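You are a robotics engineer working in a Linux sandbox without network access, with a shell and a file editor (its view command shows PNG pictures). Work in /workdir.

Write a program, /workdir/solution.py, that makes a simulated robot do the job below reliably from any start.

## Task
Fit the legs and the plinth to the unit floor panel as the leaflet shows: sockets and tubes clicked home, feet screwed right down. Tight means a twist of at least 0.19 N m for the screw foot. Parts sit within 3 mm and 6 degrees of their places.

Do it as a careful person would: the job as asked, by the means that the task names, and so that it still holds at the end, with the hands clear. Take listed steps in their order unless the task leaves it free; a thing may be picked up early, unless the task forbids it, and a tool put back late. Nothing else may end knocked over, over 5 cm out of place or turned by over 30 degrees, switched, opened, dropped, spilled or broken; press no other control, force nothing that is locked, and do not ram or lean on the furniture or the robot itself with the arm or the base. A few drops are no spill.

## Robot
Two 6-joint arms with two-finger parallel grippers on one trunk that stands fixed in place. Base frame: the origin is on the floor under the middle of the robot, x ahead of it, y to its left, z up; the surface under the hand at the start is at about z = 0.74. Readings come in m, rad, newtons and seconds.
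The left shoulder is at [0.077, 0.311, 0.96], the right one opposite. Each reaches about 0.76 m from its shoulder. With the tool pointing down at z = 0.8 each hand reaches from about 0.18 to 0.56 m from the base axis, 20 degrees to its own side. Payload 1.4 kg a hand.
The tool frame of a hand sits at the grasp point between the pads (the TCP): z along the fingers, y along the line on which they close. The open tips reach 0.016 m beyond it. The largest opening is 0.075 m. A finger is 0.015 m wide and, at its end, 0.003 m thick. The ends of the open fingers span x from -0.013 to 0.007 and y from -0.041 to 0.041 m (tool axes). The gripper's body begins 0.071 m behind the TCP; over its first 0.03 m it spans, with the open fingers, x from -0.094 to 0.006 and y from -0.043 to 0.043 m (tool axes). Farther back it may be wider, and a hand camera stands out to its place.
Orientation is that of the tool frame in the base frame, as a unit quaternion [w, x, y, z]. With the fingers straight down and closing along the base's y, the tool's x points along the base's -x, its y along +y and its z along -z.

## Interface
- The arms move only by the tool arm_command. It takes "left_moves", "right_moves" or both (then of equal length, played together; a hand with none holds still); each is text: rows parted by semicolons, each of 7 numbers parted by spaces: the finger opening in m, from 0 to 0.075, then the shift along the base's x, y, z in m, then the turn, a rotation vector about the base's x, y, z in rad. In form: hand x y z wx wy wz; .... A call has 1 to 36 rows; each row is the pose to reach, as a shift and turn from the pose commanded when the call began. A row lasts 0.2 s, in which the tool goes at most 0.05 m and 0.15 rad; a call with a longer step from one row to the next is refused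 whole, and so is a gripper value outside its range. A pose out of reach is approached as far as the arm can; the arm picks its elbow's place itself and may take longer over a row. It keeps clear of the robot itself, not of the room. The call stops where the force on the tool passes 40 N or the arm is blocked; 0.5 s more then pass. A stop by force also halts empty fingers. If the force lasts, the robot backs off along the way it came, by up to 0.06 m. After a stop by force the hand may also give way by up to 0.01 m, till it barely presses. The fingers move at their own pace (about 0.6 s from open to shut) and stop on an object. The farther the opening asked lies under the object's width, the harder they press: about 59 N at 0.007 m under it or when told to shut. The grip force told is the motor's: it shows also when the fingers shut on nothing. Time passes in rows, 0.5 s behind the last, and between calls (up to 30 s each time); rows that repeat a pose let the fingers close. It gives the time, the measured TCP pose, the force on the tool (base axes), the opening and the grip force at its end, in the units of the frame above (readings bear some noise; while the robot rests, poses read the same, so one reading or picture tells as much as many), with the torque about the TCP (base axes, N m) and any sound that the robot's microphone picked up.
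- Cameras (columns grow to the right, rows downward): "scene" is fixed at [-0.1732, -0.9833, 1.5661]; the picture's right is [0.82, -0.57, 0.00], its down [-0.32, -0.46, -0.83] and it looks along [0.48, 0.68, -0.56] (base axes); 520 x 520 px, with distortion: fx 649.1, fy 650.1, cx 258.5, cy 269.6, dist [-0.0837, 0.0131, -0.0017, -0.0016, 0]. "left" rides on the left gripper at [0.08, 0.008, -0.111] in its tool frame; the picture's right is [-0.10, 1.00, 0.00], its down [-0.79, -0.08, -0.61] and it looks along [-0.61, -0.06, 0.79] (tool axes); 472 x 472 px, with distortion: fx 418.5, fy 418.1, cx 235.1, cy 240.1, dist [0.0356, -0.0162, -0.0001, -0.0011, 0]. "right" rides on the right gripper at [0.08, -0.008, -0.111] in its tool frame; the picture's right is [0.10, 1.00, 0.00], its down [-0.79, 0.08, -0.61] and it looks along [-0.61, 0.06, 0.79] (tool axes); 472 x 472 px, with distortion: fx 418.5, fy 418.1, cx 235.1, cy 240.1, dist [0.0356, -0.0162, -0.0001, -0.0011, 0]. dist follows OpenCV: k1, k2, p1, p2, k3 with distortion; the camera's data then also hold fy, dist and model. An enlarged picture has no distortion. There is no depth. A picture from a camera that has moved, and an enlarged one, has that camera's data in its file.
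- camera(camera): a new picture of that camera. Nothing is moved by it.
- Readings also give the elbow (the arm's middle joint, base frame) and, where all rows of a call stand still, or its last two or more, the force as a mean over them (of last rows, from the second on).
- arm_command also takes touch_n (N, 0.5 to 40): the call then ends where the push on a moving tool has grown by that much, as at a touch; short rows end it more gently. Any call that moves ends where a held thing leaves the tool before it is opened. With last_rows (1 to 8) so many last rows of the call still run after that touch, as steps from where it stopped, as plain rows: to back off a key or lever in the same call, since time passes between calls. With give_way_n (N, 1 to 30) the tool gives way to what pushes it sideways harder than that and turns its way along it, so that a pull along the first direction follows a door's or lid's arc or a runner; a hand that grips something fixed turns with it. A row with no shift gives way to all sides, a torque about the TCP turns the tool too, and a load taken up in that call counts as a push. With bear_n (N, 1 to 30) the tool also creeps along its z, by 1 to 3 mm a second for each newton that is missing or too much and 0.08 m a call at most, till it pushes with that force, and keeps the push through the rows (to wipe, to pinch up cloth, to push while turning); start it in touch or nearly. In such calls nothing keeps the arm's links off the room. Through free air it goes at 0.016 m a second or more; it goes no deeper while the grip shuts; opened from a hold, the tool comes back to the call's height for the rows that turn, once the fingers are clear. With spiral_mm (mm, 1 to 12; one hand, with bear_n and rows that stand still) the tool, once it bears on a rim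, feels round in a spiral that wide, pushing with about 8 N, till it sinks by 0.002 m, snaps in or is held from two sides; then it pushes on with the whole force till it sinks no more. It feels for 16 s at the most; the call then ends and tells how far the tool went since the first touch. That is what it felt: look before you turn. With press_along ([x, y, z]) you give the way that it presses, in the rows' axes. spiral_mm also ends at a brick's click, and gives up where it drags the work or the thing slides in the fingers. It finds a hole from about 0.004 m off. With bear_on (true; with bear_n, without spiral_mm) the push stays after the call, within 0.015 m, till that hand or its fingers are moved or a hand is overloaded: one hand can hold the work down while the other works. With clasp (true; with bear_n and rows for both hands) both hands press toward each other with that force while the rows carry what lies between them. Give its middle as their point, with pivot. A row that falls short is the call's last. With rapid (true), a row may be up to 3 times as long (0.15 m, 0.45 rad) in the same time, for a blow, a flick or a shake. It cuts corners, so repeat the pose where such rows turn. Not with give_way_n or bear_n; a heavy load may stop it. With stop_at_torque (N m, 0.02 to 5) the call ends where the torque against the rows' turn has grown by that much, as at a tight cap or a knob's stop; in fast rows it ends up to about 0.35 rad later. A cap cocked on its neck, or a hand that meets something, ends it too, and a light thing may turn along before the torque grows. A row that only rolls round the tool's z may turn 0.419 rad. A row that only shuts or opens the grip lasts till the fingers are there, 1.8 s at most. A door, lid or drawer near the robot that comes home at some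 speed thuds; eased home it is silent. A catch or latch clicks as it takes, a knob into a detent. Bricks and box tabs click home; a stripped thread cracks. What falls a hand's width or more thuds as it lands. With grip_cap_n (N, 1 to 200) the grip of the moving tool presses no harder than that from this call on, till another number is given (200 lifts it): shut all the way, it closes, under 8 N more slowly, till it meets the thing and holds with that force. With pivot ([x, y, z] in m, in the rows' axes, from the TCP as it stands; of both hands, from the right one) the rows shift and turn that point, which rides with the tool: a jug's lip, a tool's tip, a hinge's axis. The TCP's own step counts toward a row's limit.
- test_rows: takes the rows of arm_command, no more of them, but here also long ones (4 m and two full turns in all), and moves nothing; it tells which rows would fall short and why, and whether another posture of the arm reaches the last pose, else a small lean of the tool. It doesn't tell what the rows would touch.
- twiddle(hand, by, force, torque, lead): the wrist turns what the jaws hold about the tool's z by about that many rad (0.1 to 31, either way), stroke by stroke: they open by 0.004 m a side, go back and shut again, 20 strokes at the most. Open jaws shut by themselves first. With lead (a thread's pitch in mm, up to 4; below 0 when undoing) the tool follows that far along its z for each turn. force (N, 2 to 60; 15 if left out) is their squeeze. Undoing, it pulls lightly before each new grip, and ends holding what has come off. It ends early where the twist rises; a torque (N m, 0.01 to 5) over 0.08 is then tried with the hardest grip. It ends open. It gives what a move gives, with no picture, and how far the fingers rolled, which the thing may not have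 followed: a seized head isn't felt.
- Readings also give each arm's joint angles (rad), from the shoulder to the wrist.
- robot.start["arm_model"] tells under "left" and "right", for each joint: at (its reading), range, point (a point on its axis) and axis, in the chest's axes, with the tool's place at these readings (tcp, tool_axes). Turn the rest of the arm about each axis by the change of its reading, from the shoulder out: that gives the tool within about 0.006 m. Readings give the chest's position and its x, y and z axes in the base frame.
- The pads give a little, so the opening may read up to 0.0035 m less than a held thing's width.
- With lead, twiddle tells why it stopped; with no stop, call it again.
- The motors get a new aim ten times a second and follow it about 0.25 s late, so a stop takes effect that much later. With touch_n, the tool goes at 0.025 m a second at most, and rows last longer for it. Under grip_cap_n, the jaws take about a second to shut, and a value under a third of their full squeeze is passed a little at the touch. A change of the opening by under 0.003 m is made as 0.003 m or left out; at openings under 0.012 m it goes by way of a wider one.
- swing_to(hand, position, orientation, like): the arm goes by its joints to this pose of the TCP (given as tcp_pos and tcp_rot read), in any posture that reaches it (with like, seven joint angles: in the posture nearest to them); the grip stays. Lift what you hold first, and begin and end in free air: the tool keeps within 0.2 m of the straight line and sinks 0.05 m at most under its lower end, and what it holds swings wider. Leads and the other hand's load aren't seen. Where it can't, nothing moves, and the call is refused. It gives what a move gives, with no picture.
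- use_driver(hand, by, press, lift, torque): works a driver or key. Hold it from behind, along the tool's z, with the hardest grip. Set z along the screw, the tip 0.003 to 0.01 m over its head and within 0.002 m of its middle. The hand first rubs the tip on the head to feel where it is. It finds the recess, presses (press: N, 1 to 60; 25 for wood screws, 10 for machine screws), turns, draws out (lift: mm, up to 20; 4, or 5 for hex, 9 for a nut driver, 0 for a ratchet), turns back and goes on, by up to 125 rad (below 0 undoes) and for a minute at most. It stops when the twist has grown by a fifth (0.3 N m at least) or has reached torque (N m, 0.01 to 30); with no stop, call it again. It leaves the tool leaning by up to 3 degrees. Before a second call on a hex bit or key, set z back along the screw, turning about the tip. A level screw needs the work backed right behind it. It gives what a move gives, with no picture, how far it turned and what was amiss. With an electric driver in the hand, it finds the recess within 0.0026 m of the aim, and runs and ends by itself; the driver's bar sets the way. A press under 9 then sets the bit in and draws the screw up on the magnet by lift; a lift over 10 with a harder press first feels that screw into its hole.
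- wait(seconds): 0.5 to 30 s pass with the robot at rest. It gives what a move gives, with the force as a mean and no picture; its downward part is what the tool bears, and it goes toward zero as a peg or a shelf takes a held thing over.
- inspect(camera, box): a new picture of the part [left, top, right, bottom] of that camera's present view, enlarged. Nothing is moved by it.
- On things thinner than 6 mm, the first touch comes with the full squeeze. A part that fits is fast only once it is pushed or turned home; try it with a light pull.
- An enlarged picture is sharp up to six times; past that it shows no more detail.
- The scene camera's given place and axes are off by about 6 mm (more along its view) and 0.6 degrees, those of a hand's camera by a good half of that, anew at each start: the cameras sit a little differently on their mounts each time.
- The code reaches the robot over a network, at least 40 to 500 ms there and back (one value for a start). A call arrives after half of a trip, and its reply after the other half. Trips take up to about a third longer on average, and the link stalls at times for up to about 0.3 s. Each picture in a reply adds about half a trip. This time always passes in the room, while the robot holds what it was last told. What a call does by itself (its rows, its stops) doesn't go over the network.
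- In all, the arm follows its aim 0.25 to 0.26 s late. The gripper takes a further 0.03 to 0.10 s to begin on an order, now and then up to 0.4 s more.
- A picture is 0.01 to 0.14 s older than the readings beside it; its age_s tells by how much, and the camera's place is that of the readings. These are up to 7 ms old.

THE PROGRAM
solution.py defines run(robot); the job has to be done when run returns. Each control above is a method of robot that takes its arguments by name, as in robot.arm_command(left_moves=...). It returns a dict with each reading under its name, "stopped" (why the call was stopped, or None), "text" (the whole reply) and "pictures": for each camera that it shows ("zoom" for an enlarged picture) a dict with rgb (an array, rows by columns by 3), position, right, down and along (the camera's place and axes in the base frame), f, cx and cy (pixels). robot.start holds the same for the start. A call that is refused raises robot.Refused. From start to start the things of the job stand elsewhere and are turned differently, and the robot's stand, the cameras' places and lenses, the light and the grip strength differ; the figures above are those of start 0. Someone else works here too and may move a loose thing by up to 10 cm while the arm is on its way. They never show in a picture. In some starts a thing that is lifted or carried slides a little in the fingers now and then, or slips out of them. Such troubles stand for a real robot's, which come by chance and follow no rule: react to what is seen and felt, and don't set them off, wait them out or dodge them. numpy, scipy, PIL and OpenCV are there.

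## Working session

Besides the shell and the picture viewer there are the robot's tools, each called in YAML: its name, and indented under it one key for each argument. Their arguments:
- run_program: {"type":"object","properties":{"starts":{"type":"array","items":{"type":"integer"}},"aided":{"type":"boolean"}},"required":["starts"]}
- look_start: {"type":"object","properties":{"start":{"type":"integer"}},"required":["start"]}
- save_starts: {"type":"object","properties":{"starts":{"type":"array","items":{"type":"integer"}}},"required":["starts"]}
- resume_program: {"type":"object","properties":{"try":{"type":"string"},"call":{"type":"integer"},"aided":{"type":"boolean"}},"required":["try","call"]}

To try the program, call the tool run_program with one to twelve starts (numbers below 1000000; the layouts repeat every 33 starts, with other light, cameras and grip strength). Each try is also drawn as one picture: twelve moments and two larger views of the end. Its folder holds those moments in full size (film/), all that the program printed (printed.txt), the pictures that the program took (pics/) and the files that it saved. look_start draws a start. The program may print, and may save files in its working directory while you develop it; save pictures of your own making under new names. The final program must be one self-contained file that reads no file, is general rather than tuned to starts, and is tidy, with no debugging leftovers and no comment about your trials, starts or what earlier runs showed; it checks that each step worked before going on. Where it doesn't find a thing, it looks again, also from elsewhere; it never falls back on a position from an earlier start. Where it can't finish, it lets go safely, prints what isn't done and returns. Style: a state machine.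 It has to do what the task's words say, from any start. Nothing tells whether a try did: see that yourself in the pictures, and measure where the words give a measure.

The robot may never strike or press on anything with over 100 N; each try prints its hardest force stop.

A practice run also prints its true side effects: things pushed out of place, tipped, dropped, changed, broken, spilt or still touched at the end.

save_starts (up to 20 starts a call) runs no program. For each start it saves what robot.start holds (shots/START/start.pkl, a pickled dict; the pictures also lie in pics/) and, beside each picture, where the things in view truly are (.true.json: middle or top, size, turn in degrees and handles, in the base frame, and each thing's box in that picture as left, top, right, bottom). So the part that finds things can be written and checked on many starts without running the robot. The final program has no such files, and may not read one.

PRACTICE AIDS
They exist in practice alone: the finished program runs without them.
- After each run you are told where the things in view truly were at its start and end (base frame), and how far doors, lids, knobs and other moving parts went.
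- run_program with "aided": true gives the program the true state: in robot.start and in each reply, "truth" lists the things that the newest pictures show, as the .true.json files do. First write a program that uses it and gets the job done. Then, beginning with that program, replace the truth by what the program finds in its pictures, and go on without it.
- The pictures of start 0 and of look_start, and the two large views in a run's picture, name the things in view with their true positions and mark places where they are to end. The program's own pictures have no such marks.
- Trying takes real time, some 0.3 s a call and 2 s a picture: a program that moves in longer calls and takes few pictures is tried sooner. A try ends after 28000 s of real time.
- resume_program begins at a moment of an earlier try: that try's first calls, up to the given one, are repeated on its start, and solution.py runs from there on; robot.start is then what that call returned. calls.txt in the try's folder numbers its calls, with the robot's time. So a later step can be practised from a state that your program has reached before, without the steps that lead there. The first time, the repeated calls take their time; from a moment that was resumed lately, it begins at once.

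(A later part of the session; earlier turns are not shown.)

run_program:
  starts: [4,12,15,19,11,7,1,6,29,31]
  aided: true

```text
start 4: the program ran to its end; ended at 2261 s after 1188 calls; force stops 0; side effects: none; picture: runs/031_start4/film.png
truly, at the start (base frame, m): unit floor panel middle [0.505, 0.037, 0.749], turned -90.0 degrees; plinth clip middle [0.34, 0.175, 0.748], turned 177.0 degrees; plinth clip middle [0.388, -0.404, 0.748], turned -138.0 degrees; short navy plinth middle [0.664, 0.025, 0.805], turned -90.0 degrees; leg socket middle [0.65, 0.392, 0.758], turned -177.0 degrees; leg tube middle [0.398, 0.244, 0.79], turned -79.0 degrees; screw foot middle [0.779, 0.306, 0.76], turned 58.0 degrees; leg socket middle [0.481, -0.171, 0.768], turned -90.0 degrees; leg tube middle [0.402, -0.206, 0.756], turned 102.0 degrees; screw foot middle [0.688, -0.198, 0.76], turned -15.0 degrees; leg socket middle [0.484, 0.263, 0.768], turned -87.0 degrees; leg tube middle [0.353, 0.339, 0.79], turned -94.0 degrees; screw foot middle [0.414, 0.454, 0.76], turned -121.0 degrees; leg socket middle [0.481, -0.259, 0.768], turned -90.0 degrees; leg tube middle [0.344, -0.317, 0.756], turned -142.0 degrees; screw foot middle [0.502, -0.359, 0.76], turned 116.0 degrees
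truly, at the end (base frame, m): unit floor panel middle [0.504, 0.042, 0.749], turned -91.0 degrees; plinth clip middle [0.564, 0.146, 0.79], turned -90.0 degrees; plinth clip middle [0.563, -0.064, 0.79], turned -93.0 degrees; short navy plinth middle [0.664, 0.025, 0.805], turned -90.0 degrees; leg socket middle [0.428, -0.063, 0.764], turned 132.0 degrees; leg tube middle [0.552, 0.146, 0.813], turned -90.0 degrees; screw foot middle [0.86, 0.295, 0.76], turned -134.0 degrees; leg socket middle [0.55, -0.064, 0.764], turned -89.0 degrees; leg tube middle [0.428, -0.063, 0.813], turned -40.0 degrees; leg socket middle [0.552, 0.146, 0.764], turned -108.0 degrees; leg tube middle [0.55, -0.064, 0.813], turned -142.0 degrees; screw foot middle [0.552, 0.146, 0.867], turned 22.0 degrees; leg socket middle [0.43, 0.147, 0.764], turned -41.0 degrees; leg tube middle [0.43, 0.147, 0.813], turned -141.0 degrees; screw foot middle [0.55, -0.064, 0.867], turned 155.0 degrees; leg parts holder middle [0.525, 0.309, 0.751], turned -87.0 degrees
insert: the socket did not go home
insert: the socket did not go in
insert: the clip did not go in
take: the foot is not where it was
insert: the foot did not go in
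take: the foot was missed
take: the foot was missed
take: the foot was missed
take: the foot was missed
choose: no foot can be brought to its seat

start 12: the program ran to its end; ended at 375 s after 209 calls; force stops 0; side effects: none; picture: runs/031_start12/film.png
truly, at the start (base frame, m): unit floor panel middle [0.463, -0.045, 0.749], turned -6.0 degrees; plinth clip middle [0.496, -0.476, 0.748], turned 151.0 degrees; short navy plinth middle [0.672, -0.074, 0.805], turned -89.0 degrees; leg socket middle [0.495, 0.256, 0.768], turned -90.0 degrees; leg tube middle [0.366, 0.152, 0.756], turned 124.0 degrees; leg socket middle [0.481, -0.271, 0.768], turned -90.0 degrees; leg tube middle [0.388, -0.239, 0.756], turned -125.0 degrees; screw foot middle [0.569, -0.271, 0.766], turned -90.0 degrees; leg socket middle [0.494, 0.168, 0.768], turned -90.0 degrees; leg tube middle [0.383, 0.228, 0.756], turned 134.0 degrees; screw foot middle [0.738, 0.128, 0.76], turned 101.0 degrees; leg socket middle [0.378, -0.428, 0.758], turned -111.0 degrees; leg tube middle [0.386, -0.332, 0.79], turned -79.0 degrees; screw foot middle [0.681, -0.316, 0.76], turned 20.0 degrees; leg parts holder middle [0.539, 0.211, 0.751], turned -90.0 degrees; leg parts holder middle [0.525, -0.315, 0.751], turned -90.0 degrees
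truly, at the end (base frame, m): unit floor panel middle [0.463, -0.045, 0.749], turned -6.0 degrees; plinth clip middle [0.351, 0.398, 0.748], turned 27.0 degrees; plinth clip middle [0.496, -0.476, 0.748], turned 151.0 degrees; short navy plinth middle [0.672, -0.074, 0.805], turned -89.0 degrees; leg socket middle [0.495, 0.256, 0.768], turned -90.0 degrees; leg tube middle [0.366, 0.152, 0.756], turned 124.0 degrees; screw foot middle [0.442, 0.369, 0.76], turned 0.0 degrees; leg socket middle [0.481, -0.271, 0.768], turned -90.0 degrees; leg tube middle [0.388, -0.239, 0.756], turned -125.0 degrees; screw foot middle [0.569, -0.271, 0.766], turned -90.0 degrees; leg socket middle [0.494, 0.168, 0.768], turned -90.0 degrees; leg tube middle [0.383, 0.228, 0.756], turned 134.0 degrees; screw foot middle [0.738, 0.128, 0.76], turned 101.0 degrees; leg socket middle [0.327, -0.42, 0.758], turned -121.0 degrees; leg tube middle [0.386, -0.332, 0.79], turned -79.0 degrees; screw foot middle [0.681, -0.316, 0.76], turned 20.0 degrees
insert: the panel is not where it was
insert: the panel is not where it was
insert: the panel is not where it was
insert: the panel is not where it was
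insert: the panel is not where it was
insert: the panel is not where it was
insert: the panel is not where it was
not done: socket 1, socket 2, socket 3, socket 4, tube 1, tube 2, tube 3, tube 4, clip 1, clip 2, foot 1, foot 2, foot 3, foot 4, plinth 1

start 15: the program ran to its end; ended at 2485 s after 1155 calls; force stops 0; side effects: none; picture: runs/031_start15/film.png
truly, at the start (base frame, m): unit floor panel middle [0.495, -0.1, 0.749], turned -90.0 degrees; plinth clip middle [0.47, -0.524, 0.748], turned 94.0 degrees; short navy plinth middle [0.758, -0.09, 0.8], turned -86.0 degrees; leg socket middle [0.502, 0.291, 0.758], turned 89.0 degrees; leg tube middle [0.352, 0.111, 0.756], turned 38.0 degrees; screw foot middle [0.605, 0.321, 0.76], turned -165.0 degrees; leg socket middle [0.48, -0.321, 0.768], turned -90.0 degrees; leg tube middle [0.323, -0.166, 0.756], turned 83.0 degrees; screw foot middle [0.386, -0.442, 0.76], turned -84.0 degrees; leg socket middle [0.427, 0.11, 0.759], turned 4.0 degrees; leg tube middle [0.41, 0.251, 0.756], turned 71.0 degrees; screw foot middle [0.675, 0.151, 0.76], turned 148.0 degrees; leg socket middle [0.48, -0.409, 0.768], turned -90.0 degrees; leg tube middle [0.34, -0.333, 0.756], turned 120.0 degrees; screw foot middle [0.681, -0.418, 0.76], turned 61.0 degrees; leg parts holder middle [0.525, 0.165, 0.751], turned -90.0 degrees
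truly, at the end (base frame, m): unit floor panel middle [0.487, -0.09, 0.749], turned -97.0 degrees; plinth clip middle [0.559, 0.007, 0.79], turned -96.0 degrees; plinth clip middle [0.533, -0.201, 0.79], turned -97.0 degrees; short navy plinth middle [0.806, -0.087, 0.792], turned -90.0 degrees; leg socket middle [0.547, 0.008, 0.764], turned 51.0 degrees; leg tube middle [0.4, -0.185, 0.813], turned 109.0 degrees; screw foot middle [0.547, 0.008, 0.867], turned 157.0 degrees; leg socket middle [0.521, -0.2, 0.764], turned -87.0 degrees; leg tube middle [0.547, 0.008, 0.813], turned -169.0 degrees; screw foot middle [0.521, -0.2, 0.867], turned -51.0 degrees; leg socket middle [0.4, -0.185, 0.764], turned 13.0 degrees; leg tube middle [0.426, 0.023, 0.813], turned 158.0 degrees; screw foot middle [0.426, 0.023, 0.867], turned 131.0 degrees; leg socket middle [0.426, 0.023, 0.764], turned -49.0 degrees; leg tube middle [0.521, -0.2, 0.813], turned 149.0 degrees; screw foot middle [0.4, -0.185, 0.867], turned 94.0 degrees
take: the clip was missed
take_plinth: the plinth was missed
choose: no plinth is in sight
choose: no plinth is in sight
choose: no plinth is in sight
choose: no plinth is in sight
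choose: no plinth is in sight
choose: no plinth is in sight
not done: plinth 1

start 19: the program ran to its end; ended at 1368 s after 824 calls; force stops 0; side effects: none; picture: runs/031_start19/film.png
truly, at the start (base frame, m): unit floor panel middle [0.545, -0.05, 0.749], turned -90.0 degrees; plinth clip middle [0.558, 0.403, 0.748], turned 74.0 degrees; short navy plinth middle [0.711, -0.035, 0.805], turned -85.0 degrees; leg socket middle [0.54, 0.312, 0.759], turned -170.0 degrees; leg tube middle [0.443, 0.139, 0.79], turned 169.0 degrees; screw foot middle [0.748, 0.226, 0.76], turned 138.0 degrees; leg socket middle [0.54, -0.254, 0.768], turned -91.0 degrees; leg tube middle [0.386, -0.212, 0.756], turned 93.0 degrees; screw foot middle [0.792, -0.301, 0.76], turned -13.0 degrees; leg socket middle [0.531, 0.171, 0.768], turned -90.0 degrees; leg tube middle [0.397, 0.243, 0.756], turned 71.0 degrees; screw foot middle [0.38, -0.034, 0.76], turned -74.0 degrees; leg socket middle [0.54, -0.504, 0.758], turned 61.0 degrees; leg tube middle [0.411, -0.371, 0.756], turned 69.0 degrees; screw foot middle [0.454, -0.255, 0.76], turned 80.0 degrees; leg parts holder middle [0.583, -0.298, 0.751], turned -91.0 degrees
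truly, at the end (base frame, m): unit floor panel middle [0.552, -0.093, 0.749], turned -97.0 degrees; plinth clip middle [0.597, -0.204, 0.79], turned -94.0 degrees; plinth clip middle [0.624, 0.005, 0.79], turned -87.0 degrees; short navy plinth middle [0.711, -0.035, 0.805], turned -85.0 degrees; leg socket middle [0.611, 0.005, 0.764], turned 92.0 degrees; leg tube middle [0.611, 0.005, 0.813], turned 162.0 degrees; screw foot middle [0.748, 0.226, 0.76], turned 138.0 degrees; leg socket middle [0.585, -0.203, 0.764], turned -88.0 degrees; leg tube middle [0.464, -0.188, 0.813], turned -76.0 degrees; screw foot middle [0.792, -0.301, 0.76], turned -13.0 degrees; leg socket middle [0.49, 0.02, 0.764], turned -108.0 degrees; leg tube middle [0.49, 0.02, 0.813], turned 148.0 degrees; screw foot middle [0.611, 0.005, 0.876], turned -93.0 degrees; leg socket middle [0.464, -0.188, 0.764], turned 93.0 degrees; leg tube middle [0.585, -0.203, 0.813], turned -171.0 degrees; screw foot middle [0.411, 0.325, 0.76], turned -140.0 degrees
insert: the socket did not go in
insert: the clip did not go in
screw: the foot is not in its tube
insert: the panel is not where it was
insert: the foot did not go in
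insert: the foot did not go home
insert: the foot sits badly in the fingers
insert: the foot sits badly in the fingers
insert: the foot did not go in
not done: foot 1, foot 2, foot 3, foot 4, plinth 1

start 11: the program ran to its end; ended at 2961 s after 1260 calls; force stops 0; side effects: none; picture: runs/031_start11/film.png
truly, at the start (base frame, m): unit floor panel middle [0.407, -0.161, 0.749], turned -91.0 degrees; plinth clip middle [0.331, 0.275, 0.748], turned -173.0 degrees; plinth clip middle [0.261, -0.587, 0.748], turned 156.0 degrees; short navy plinth middle [0.646, -0.17, 0.805], turned -90.0 degrees; leg socket middle [0.457, 0.29, 0.758], turned -60.0 degrees; leg tube middle [0.291, 0.067, 0.79], turned -104.0 degrees; screw foot middle [0.361, 0.151, 0.76], turned -46.0 degrees; leg socket middle [0.431, -0.371, 0.768], turned -90.0 degrees; leg tube middle [0.352, -0.397, 0.79], turned -96.0 degrees; screw foot middle [0.588, -0.357, 0.76], turned 19.0 degrees; leg socket middle [0.431, 0.071, 0.768], turned -90.0 degrees; leg tube middle [0.297, 0.169, 0.756], turned 139.0 degrees; screw foot middle [0.623, 0.068, 0.76], turned 124.0 degrees; leg socket middle [0.351, -0.589, 0.758], turned 156.0 degrees; leg tube middle [0.289, -0.418, 0.756], turned -66.0 degrees; screw foot middle [0.663, -0.513, 0.76], turned -165.0 degrees
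truly, at the end (base frame, m): unit floor panel middle [0.406, -0.155, 0.749], turned -99.0 degrees; plinth clip middle [0.449, -0.268, 0.79], turned -96.0 degrees; short navy plinth middle [0.5, -0.169, 0.818], turned -98.0 degrees; leg socket middle [0.349, -0.039, 0.764], turned -131.0 degrees; leg tube middle [0.436, -0.266, 0.813], turned -164.0 degrees; screw foot middle [0.469, -0.059, 0.867], turned -123.0 degrees; screw foot middle [0.315, -0.247, 0.867], turned -115.0 degrees; leg socket middle [0.315, -0.247, 0.764], turned -131.0 degrees; leg tube middle [0.349, -0.039, 0.813], turned -165.0 degrees; screw foot middle [0.436, -0.266, 0.867], turned 35.0 degrees; leg socket middle [0.436, -0.266, 0.764], turned -153.0 degrees; leg tube middle [0.315, -0.247, 0.813], turned -58.0 degrees; screw foot middle [0.349, -0.039, 0.867], turned -105.0 degrees; leg parts holder middle [0.476, 0.114, 0.751], turned -89.0 degrees; leg parts holder middle [0.474, -0.415, 0.751], turned -89.0 degrees
take: the clip is not where it was
choose: no clip is in sight
choose: no clip is in sight
choose: no clip is in sight
insert: the foot did not go home
insert: the panel is not where it was
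take: the foot is not where it was
check_plinth: the plinth's pins are not in the eyes
choose: no plinth is in sight
choose: no plinth is in sight

start 7: the program ran to its end; ended at 748 s after 399 calls; force stops 0; side effects: leg socket3 is still touched; picture: runs/031_start7/film.png
truly, at the start (base frame, m): unit floor panel middle [0.445, 0.0, 0.749], turned -90.0 degrees; plinth clip middle [0.351, 0.474, 0.748], turned 56.0 degrees; plinth clip middle [0.445, -0.442, 0.748], turned 84.0 degrees; short navy plinth middle [0.641, -0.009, 0.805], turned -95.0 degrees; leg socket middle [0.374, 0.348, 0.759], turned 160.0 degrees; leg tube middle [0.269, 0.145, 0.756], turned 69.0 degrees; leg tube middle [0.276, -0.186, 0.756], turned -89.0 degrees; screw foot middle [0.624, -0.225, 0.76], turned 21.0 degrees; leg socket middle [0.375, 0.206, 0.768], turned -89.0 degrees; leg tube middle [0.289, 0.328, 0.756], turned 87.0 degrees; screw foot middle [0.646, 0.251, 0.76], turned 104.0 degrees; leg socket middle [0.433, -0.291, 0.768], turned -92.0 degrees; leg tube middle [0.328, -0.287, 0.756], turned -94.0 degrees; screw foot middle [0.358, -0.48, 0.76], turned -18.0 degrees; leg parts holder middle [0.418, 0.251, 0.751], turned -89.0 degrees; leg parts holder middle [0.478, -0.248, 0.751], turned -92.0 degrees
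truly, at the end (base frame, m): unit floor panel middle [0.445, -0.001, 0.749], turned -90.0 degrees; plinth clip middle [0.351, 0.474, 0.748], turned 56.0 degrees; plinth clip middle [0.445, -0.442, 0.748], turned 84.0 degrees; short navy plinth middle [0.641, -0.009, 0.805], turned -95.0 degrees; leg socket middle [0.374, 0.348, 0.759], turned 160.0 degrees; leg tube middle [0.269, 0.145, 0.756], turned 69.0 degrees; screw foot middle [0.511, 0.402, 0.76], turned 33.0 degrees; leg socket middle [0.491, -0.106, 0.764], turned -84.0 degrees; leg tube middle [0.276, -0.186, 0.756], turned -89.0 degrees; screw foot middle [0.624, -0.225, 0.76], turned 21.0 degrees; leg socket middle [0.492, 0.104, 0.764], turned -92.0 degrees; leg tube middle [0.289, 0.328, 0.756], turned 87.0 degrees; screw foot middle [0.646, 0.251, 0.76], turned 104.0 degrees; leg socket middle [0.366, 0.102, 0.79], turned -50.0 degrees; leg tube middle [0.328, -0.287, 0.756], turned -94.0 degrees; screw foot middle [0.358, -0.48, 0.76], turned -18.0 degrees
insert: the panel is not where it was
insert: the socket did not go in
insert: the socket did not go in
insert: the panel is not where it was
insert: the panel is not where it was
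insert: the panel is not where it was
insert: the panel is not where it was
insert: the panel is not where it was
insert: the panel is not where it was
insert: the panel is not where it was

start 1: the program ran to its end; ended at 1340 s after 785 calls; force stops 0; side effects: leg foot2 is still touched; picture: runs/031_start1/film.png
truly, at the start (base frame, m): unit floor panel middle [0.5, -0.102, 0.749], turned -92.0 degrees; plinth clip middle [0.323, 0.295, 0.748], turned -148.0 degrees; plinth clip middle [0.468, -0.519, 0.748], turned -114.0 degrees; short navy plinth middle [0.678, -0.009, 0.805], turned -81.0 degrees; leg socket middle [0.495, 0.205, 0.768], turned -96.0 degrees; leg tube middle [0.358, 0.157, 0.756], turned 26.0 degrees; leg socket middle [0.553, -0.324, 0.768], turned -94.0 degrees; leg tube middle [0.384, -0.298, 0.79], turned -116.0 degrees; screw foot middle [0.307, -0.277, 0.76], turned -160.0 degrees; leg socket middle [0.486, 0.117, 0.768], turned -96.0 degrees; leg tube middle [0.449, 0.32, 0.756], turned -166.0 degrees; screw foot middle [0.573, 0.325, 0.76], turned -117.0 degrees; leg socket middle [0.546, -0.412, 0.768], turned -94.0 degrees; leg tube middle [0.428, -0.403, 0.756], turned 95.0 degrees; screw foot middle [0.626, -0.515, 0.76], turned -125.0 degrees; leg parts holder middle [0.593, -0.371, 0.751], turned -94.0 degrees
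truly, at the end (base frame, m): unit floor panel middle [0.5, -0.102, 0.749], turned -92.0 degrees; plinth clip middle [0.555, -0.208, 0.79], turned -91.0 degrees; plinth clip middle [0.564, 0.001, 0.79], turned -90.0 degrees; short navy plinth middle [0.678, -0.009, 0.805], turned -81.0 degrees; leg socket middle [0.551, 0.001, 0.764], turned -115.0 degrees; leg tube middle [0.542, -0.209, 0.813], turned -95.0 degrees; screw foot middle [0.583, 0.196, 0.766], turned -96.0 degrees; leg socket middle [0.542, -0.209, 0.764], turned -87.0 degrees; leg tube middle [0.551, 0.001, 0.813], turned -89.0 degrees; screw foot middle [0.307, -0.277, 0.76], turned -160.0 degrees; leg socket middle [0.429, 0.006, 0.764], turned -107.0 degrees; leg tube middle [0.429, 0.006, 0.813], turned 167.0 degrees; screw foot middle [0.246, 0.39, 1.006], turned -89.0 degrees; leg socket middle [0.421, -0.204, 0.764], turned -66.0 degrees; leg tube middle [0.421, -0.204, 0.813], turned 74.0 degrees; screw foot middle [0.626, -0.515, 0.76], turned -125.0 degrees
insert: the socket did not go in
take: the tube is not where it was
choose: no tube can be brought to its seat
insert: the clip did not go in
set_down: the clip sits badly in the fingers
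take: the clip was missed
take: the clip was missed
insert: the foot sits badly in the fingers
insert: the foot sits badly in the fingers
insert: the foot sits badly in the fingers

start 6: the program ran to its end; ended at 1560 s after 842 calls; force stops 0; side effects: none; picture: runs/031_start6/film.png
truly, at the start (base frame, m): unit floor panel middle [0.456, 0.017, 0.749], turned -90.0 degrees; plinth clip middle [0.281, 0.194, 0.748], turned 163.0 degrees; plinth clip middle [0.33, -0.443, 0.748], turned 165.0 degrees; short navy plinth middle [0.663, 0.012, 0.805], turned -97.0 degrees; leg socket middle [0.424, 0.307, 0.768], turned -89.0 degrees; leg tube middle [0.331, 0.233, 0.756], turned 89.0 degrees; screw foot middle [0.295, 0.408, 0.76], turned 85.0 degrees; leg socket middle [0.422, -0.199, 0.768], turned -88.0 degrees; leg tube middle [0.306, -0.144, 0.79], turned -96.0 degrees; screw foot middle [0.651, -0.219, 0.76], turned -12.0 degrees; leg socket middle [0.425, 0.219, 0.768], turned -89.0 degrees; leg tube middle [0.404, 0.424, 0.756], turned 153.0 degrees; screw foot middle [0.663, 0.298, 0.76], turned -39.0 degrees; leg socket middle [0.425, -0.287, 0.768], turned -88.0 degrees; leg tube middle [0.318, -0.274, 0.756], turned 115.0 degrees; screw foot middle [0.468, -0.372, 0.76], turned 5.0 degrees
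truly, at the end (base frame, m): unit floor panel middle [0.461, 0.021, 0.749], turned -91.0 degrees; plinth clip middle [0.523, 0.124, 0.79], turned -92.0 degrees; plinth clip middle [0.517, -0.086, 0.79], turned -93.0 degrees; short navy plinth middle [0.556, 0.018, 0.818], turned -91.0 degrees; leg socket middle [0.51, 0.125, 0.764], turned -111.0 degrees; leg tube middle [0.384, -0.083, 0.813], turned 147.0 degrees; screw foot middle [0.51, 0.125, 0.867], turned 37.0 degrees; leg socket middle [0.506, -0.085, 0.764], turned -90.0 degrees; leg tube middle [0.51, 0.125, 0.813], turned -56.0 degrees; screw foot middle [0.388, 0.127, 0.867], turned 33.0 degrees; leg socket middle [0.388, 0.127, 0.764], turned -110.0 degrees; leg tube middle [0.506, -0.085, 0.813], turned 129.0 degrees; screw foot middle [0.384, -0.083, 0.867], turned -90.0 degrees; leg socket middle [0.384, -0.083, 0.764], turned -59.0 degrees; leg tube middle [0.388, 0.127, 0.813], turned -131.0 degrees; screw foot middle [0.506, -0.085, 0.867], turned 44.0 degrees
insert: the foot did not go home
legs and plinth are fitted

start 29: the program ran to its end; ended at 2424 s after 1184 calls; force stops 0; side effects: none; picture: runs/031_start29/film.png
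truly, at the start (base frame, m): unit floor panel middle [0.49, -0.05, 0.749], turned -97.0 degrees; plinth clip middle [0.496, 0.391, 0.748], turned 140.0 degrees; short navy plinth middle [0.681, -0.009, 0.805], turned -96.0 degrees; leg socket middle [0.481, 0.259, 0.768], turned -90.0 degrees; leg tube middle [0.337, 0.204, 0.756], turned 87.0 degrees; screw foot middle [0.745, 0.297, 0.76], turned 88.0 degrees; leg socket middle [0.481, -0.271, 0.768], turned -90.0 degrees; leg tube middle [0.346, -0.284, 0.756], turned 85.0 degrees; screw foot middle [0.568, -0.437, 0.76], turned -110.0 degrees; leg socket middle [0.481, 0.171, 0.768], turned -90.0 degrees; leg tube middle [0.388, 0.183, 0.79], turned -92.0 degrees; screw foot middle [0.381, 0.329, 0.76], turned -4.0 degrees; leg socket middle [0.481, -0.359, 0.768], turned -90.0 degrees; leg tube middle [0.414, -0.279, 0.756], turned -89.0 degrees; screw foot middle [0.753, -0.215, 0.76], turned 155.0 degrees; leg parts holder middle [0.525, -0.315, 0.751], turned -90.0 degrees
truly, at the end (base frame, m): unit floor panel middle [0.491, -0.043, 0.749], turned -98.0 degrees; plinth clip middle [0.535, -0.155, 0.79], turned -98.0 degrees; plinth clip middle [0.564, 0.052, 0.79], turned -97.0 degrees; short navy plinth middle [0.681, -0.009, 0.805], turned -96.0 degrees; leg socket middle [0.552, 0.054, 0.764], turned -119.0 degrees; leg tube middle [0.431, 0.071, 0.813], turned 156.0 degrees; screw foot middle [0.431, 0.071, 0.867], turned 71.0 degrees; leg socket middle [0.402, -0.136, 0.764], turned -68.0 degrees; leg tube middle [0.523, -0.154, 0.813], turned -168.0 degrees; screw foot middle [0.523, -0.154, 0.867], turned -58.0 degrees; leg socket middle [0.431, 0.071, 0.764], turned -109.0 degrees; leg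 tube middle [0.552, 0.054, 0.813], turned 69.0 degrees; screw foot middle [0.552, 0.054, 0.867], turned -35.0 degrees; leg socket middle [0.523, -0.154, 0.764], turned -64.0 degrees; leg tube middle [0.402, -0.136, 0.813], turned 61.0 degrees; screw foot middle [0.792, -0.193, 0.761], turned 134.0 degrees
take: a part slipped out of the right hand
choose: no tube can be brought to its seat
choose: no tube can be brought to its seat
choose: no tube can be brought to its seat
choose: no tube can be brought to its seat
choose: no tube can be brought to its seat
insert: the foot did not go in
take: the foot was missed
choose: no foot can be brought to its seat
choose: no foot can be brought to its seat

start 31: the program ran to its end; ended at 3105 s after 1368 calls; force stops 0; side effects: none; picture: runs/031_start31/film.png
truly, at the start (base frame, m): unit floor panel middle [0.549, -0.106, 0.749], turned -90.0 degrees; plinth clip middle [0.389, 0.01, 0.748], turned 164.0 degrees; plinth clip middle [0.408, -0.586, 0.748], turned -81.0 degrees; short navy plinth middle [0.738, -0.044, 0.805], turned -84.0 degrees; leg socket middle [0.555, 0.328, 0.758], turned 135.0 degrees; leg tube middle [0.376, 0.139, 0.756], turned 84.0 degrees; screw foot middle [0.422, 0.331, 0.76], turned 54.0 degrees; leg socket middle [0.524, -0.313, 0.768], turned -97.0 degrees; leg tube middle [0.379, -0.302, 0.756], turned -14.0 degrees; screw foot middle [0.75, -0.411, 0.76], turned -62.0 degrees; leg tube middle [0.395, 0.199, 0.79], turned -76.0 degrees; screw foot middle [0.698, 0.209, 0.76], turned -162.0 degrees; leg socket middle [0.513, -0.4, 0.768], turned -97.0 degrees; leg tube middle [0.389, -0.436, 0.756], turned -82.0 degrees; screw foot middle [0.372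, -0.198, 0.76], turned 154.0 degrees; leg parts holder middle [0.562, -0.362, 0.751], turned -97.0 degrees
truly, at the end (base frame, m): unit floor panel middle [0.552, -0.102, 0.749], turned -94.0 degrees; plinth clip middle [0.604, -0.21, 0.79], turned -94.0 degrees; plinth clip middle [0.618, -0.003, 0.79], turned -100.0 degrees; short navy plinth middle [0.738, -0.044, 0.805], turned -84.0 degrees; leg socket middle [0.485, 0.008, 0.764], turned 101.0 degrees; leg tube middle [0.485, 0.008, 0.813], turned 78.0 degrees; screw foot middle [0.592, -0.21, 0.867], turned -16.0 degrees; leg socket middle [0.607, -0.001, 0.764], turned -74.0 degrees; leg tube middle [0.592, -0.21, 0.813], turned 118.0 degrees; screw foot middle [0.47, -0.202, 0.867], turned -51.0 degrees; leg socket middle [0.47, -0.202, 0.764], turned -48.0 degrees; leg tube middle [0.607, -0.001, 0.813], turned -100.0 degrees; screw foot middle [0.485, 0.008, 0.867], turned 180.0 degrees; leg socket middle [0.592, -0.21, 0.764], turned -69.0 degrees; leg tube middle [0.47, -0.202, 0.813], turned 142.0 degrees; screw foot middle [0.607, -0.001, 0.867], turned 159.0 degrees
insert: the socket did not go in
insert: the socket did not go in
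take: the tube is not where it was
insert: the clip did not go in
insert: the foot sits badly in the fingers
take: a part slipped out of the right hand
take_plinth: the plinth cannot be brought to its seat
take_plinth: the plinth cannot be brought to its seat
take_plinth: the plinth cannot be brought to its seat
take_plinth: the plinth cannot be brought to its seat
```

```bash
cd /workdir; ls; ls runs | tail -20; wc -l src/*
```

```text
__pycache__
cache
dev
pics
runs
shots
solution.py
src
start0
020_start7
021_start0
022_start0
023_start0
024_start0
025_start0
026_start0
027_start0
029_start0
030_start0
031_start1
031_start11
031_start12
031_start15
031_start19
031_start29
031_start31
031_start4
031_start6
031_start7
    21 src/00_head.py
    83 src/10_geometry.py
   190 src/20_arm.py
    87 src/30_things.py
   271 src/40_vision.py
   170 src/45_finding.py
   117 src/50_planner.py
   139 src/55_grips.py
   176 src/60_rig.py
    81 src/65_calibration.py
   234 src/70_handling.py
    90 src/75_screwing.py
   296 src/80_plinth.py
   184 src/90_job.py
  2139 total
```

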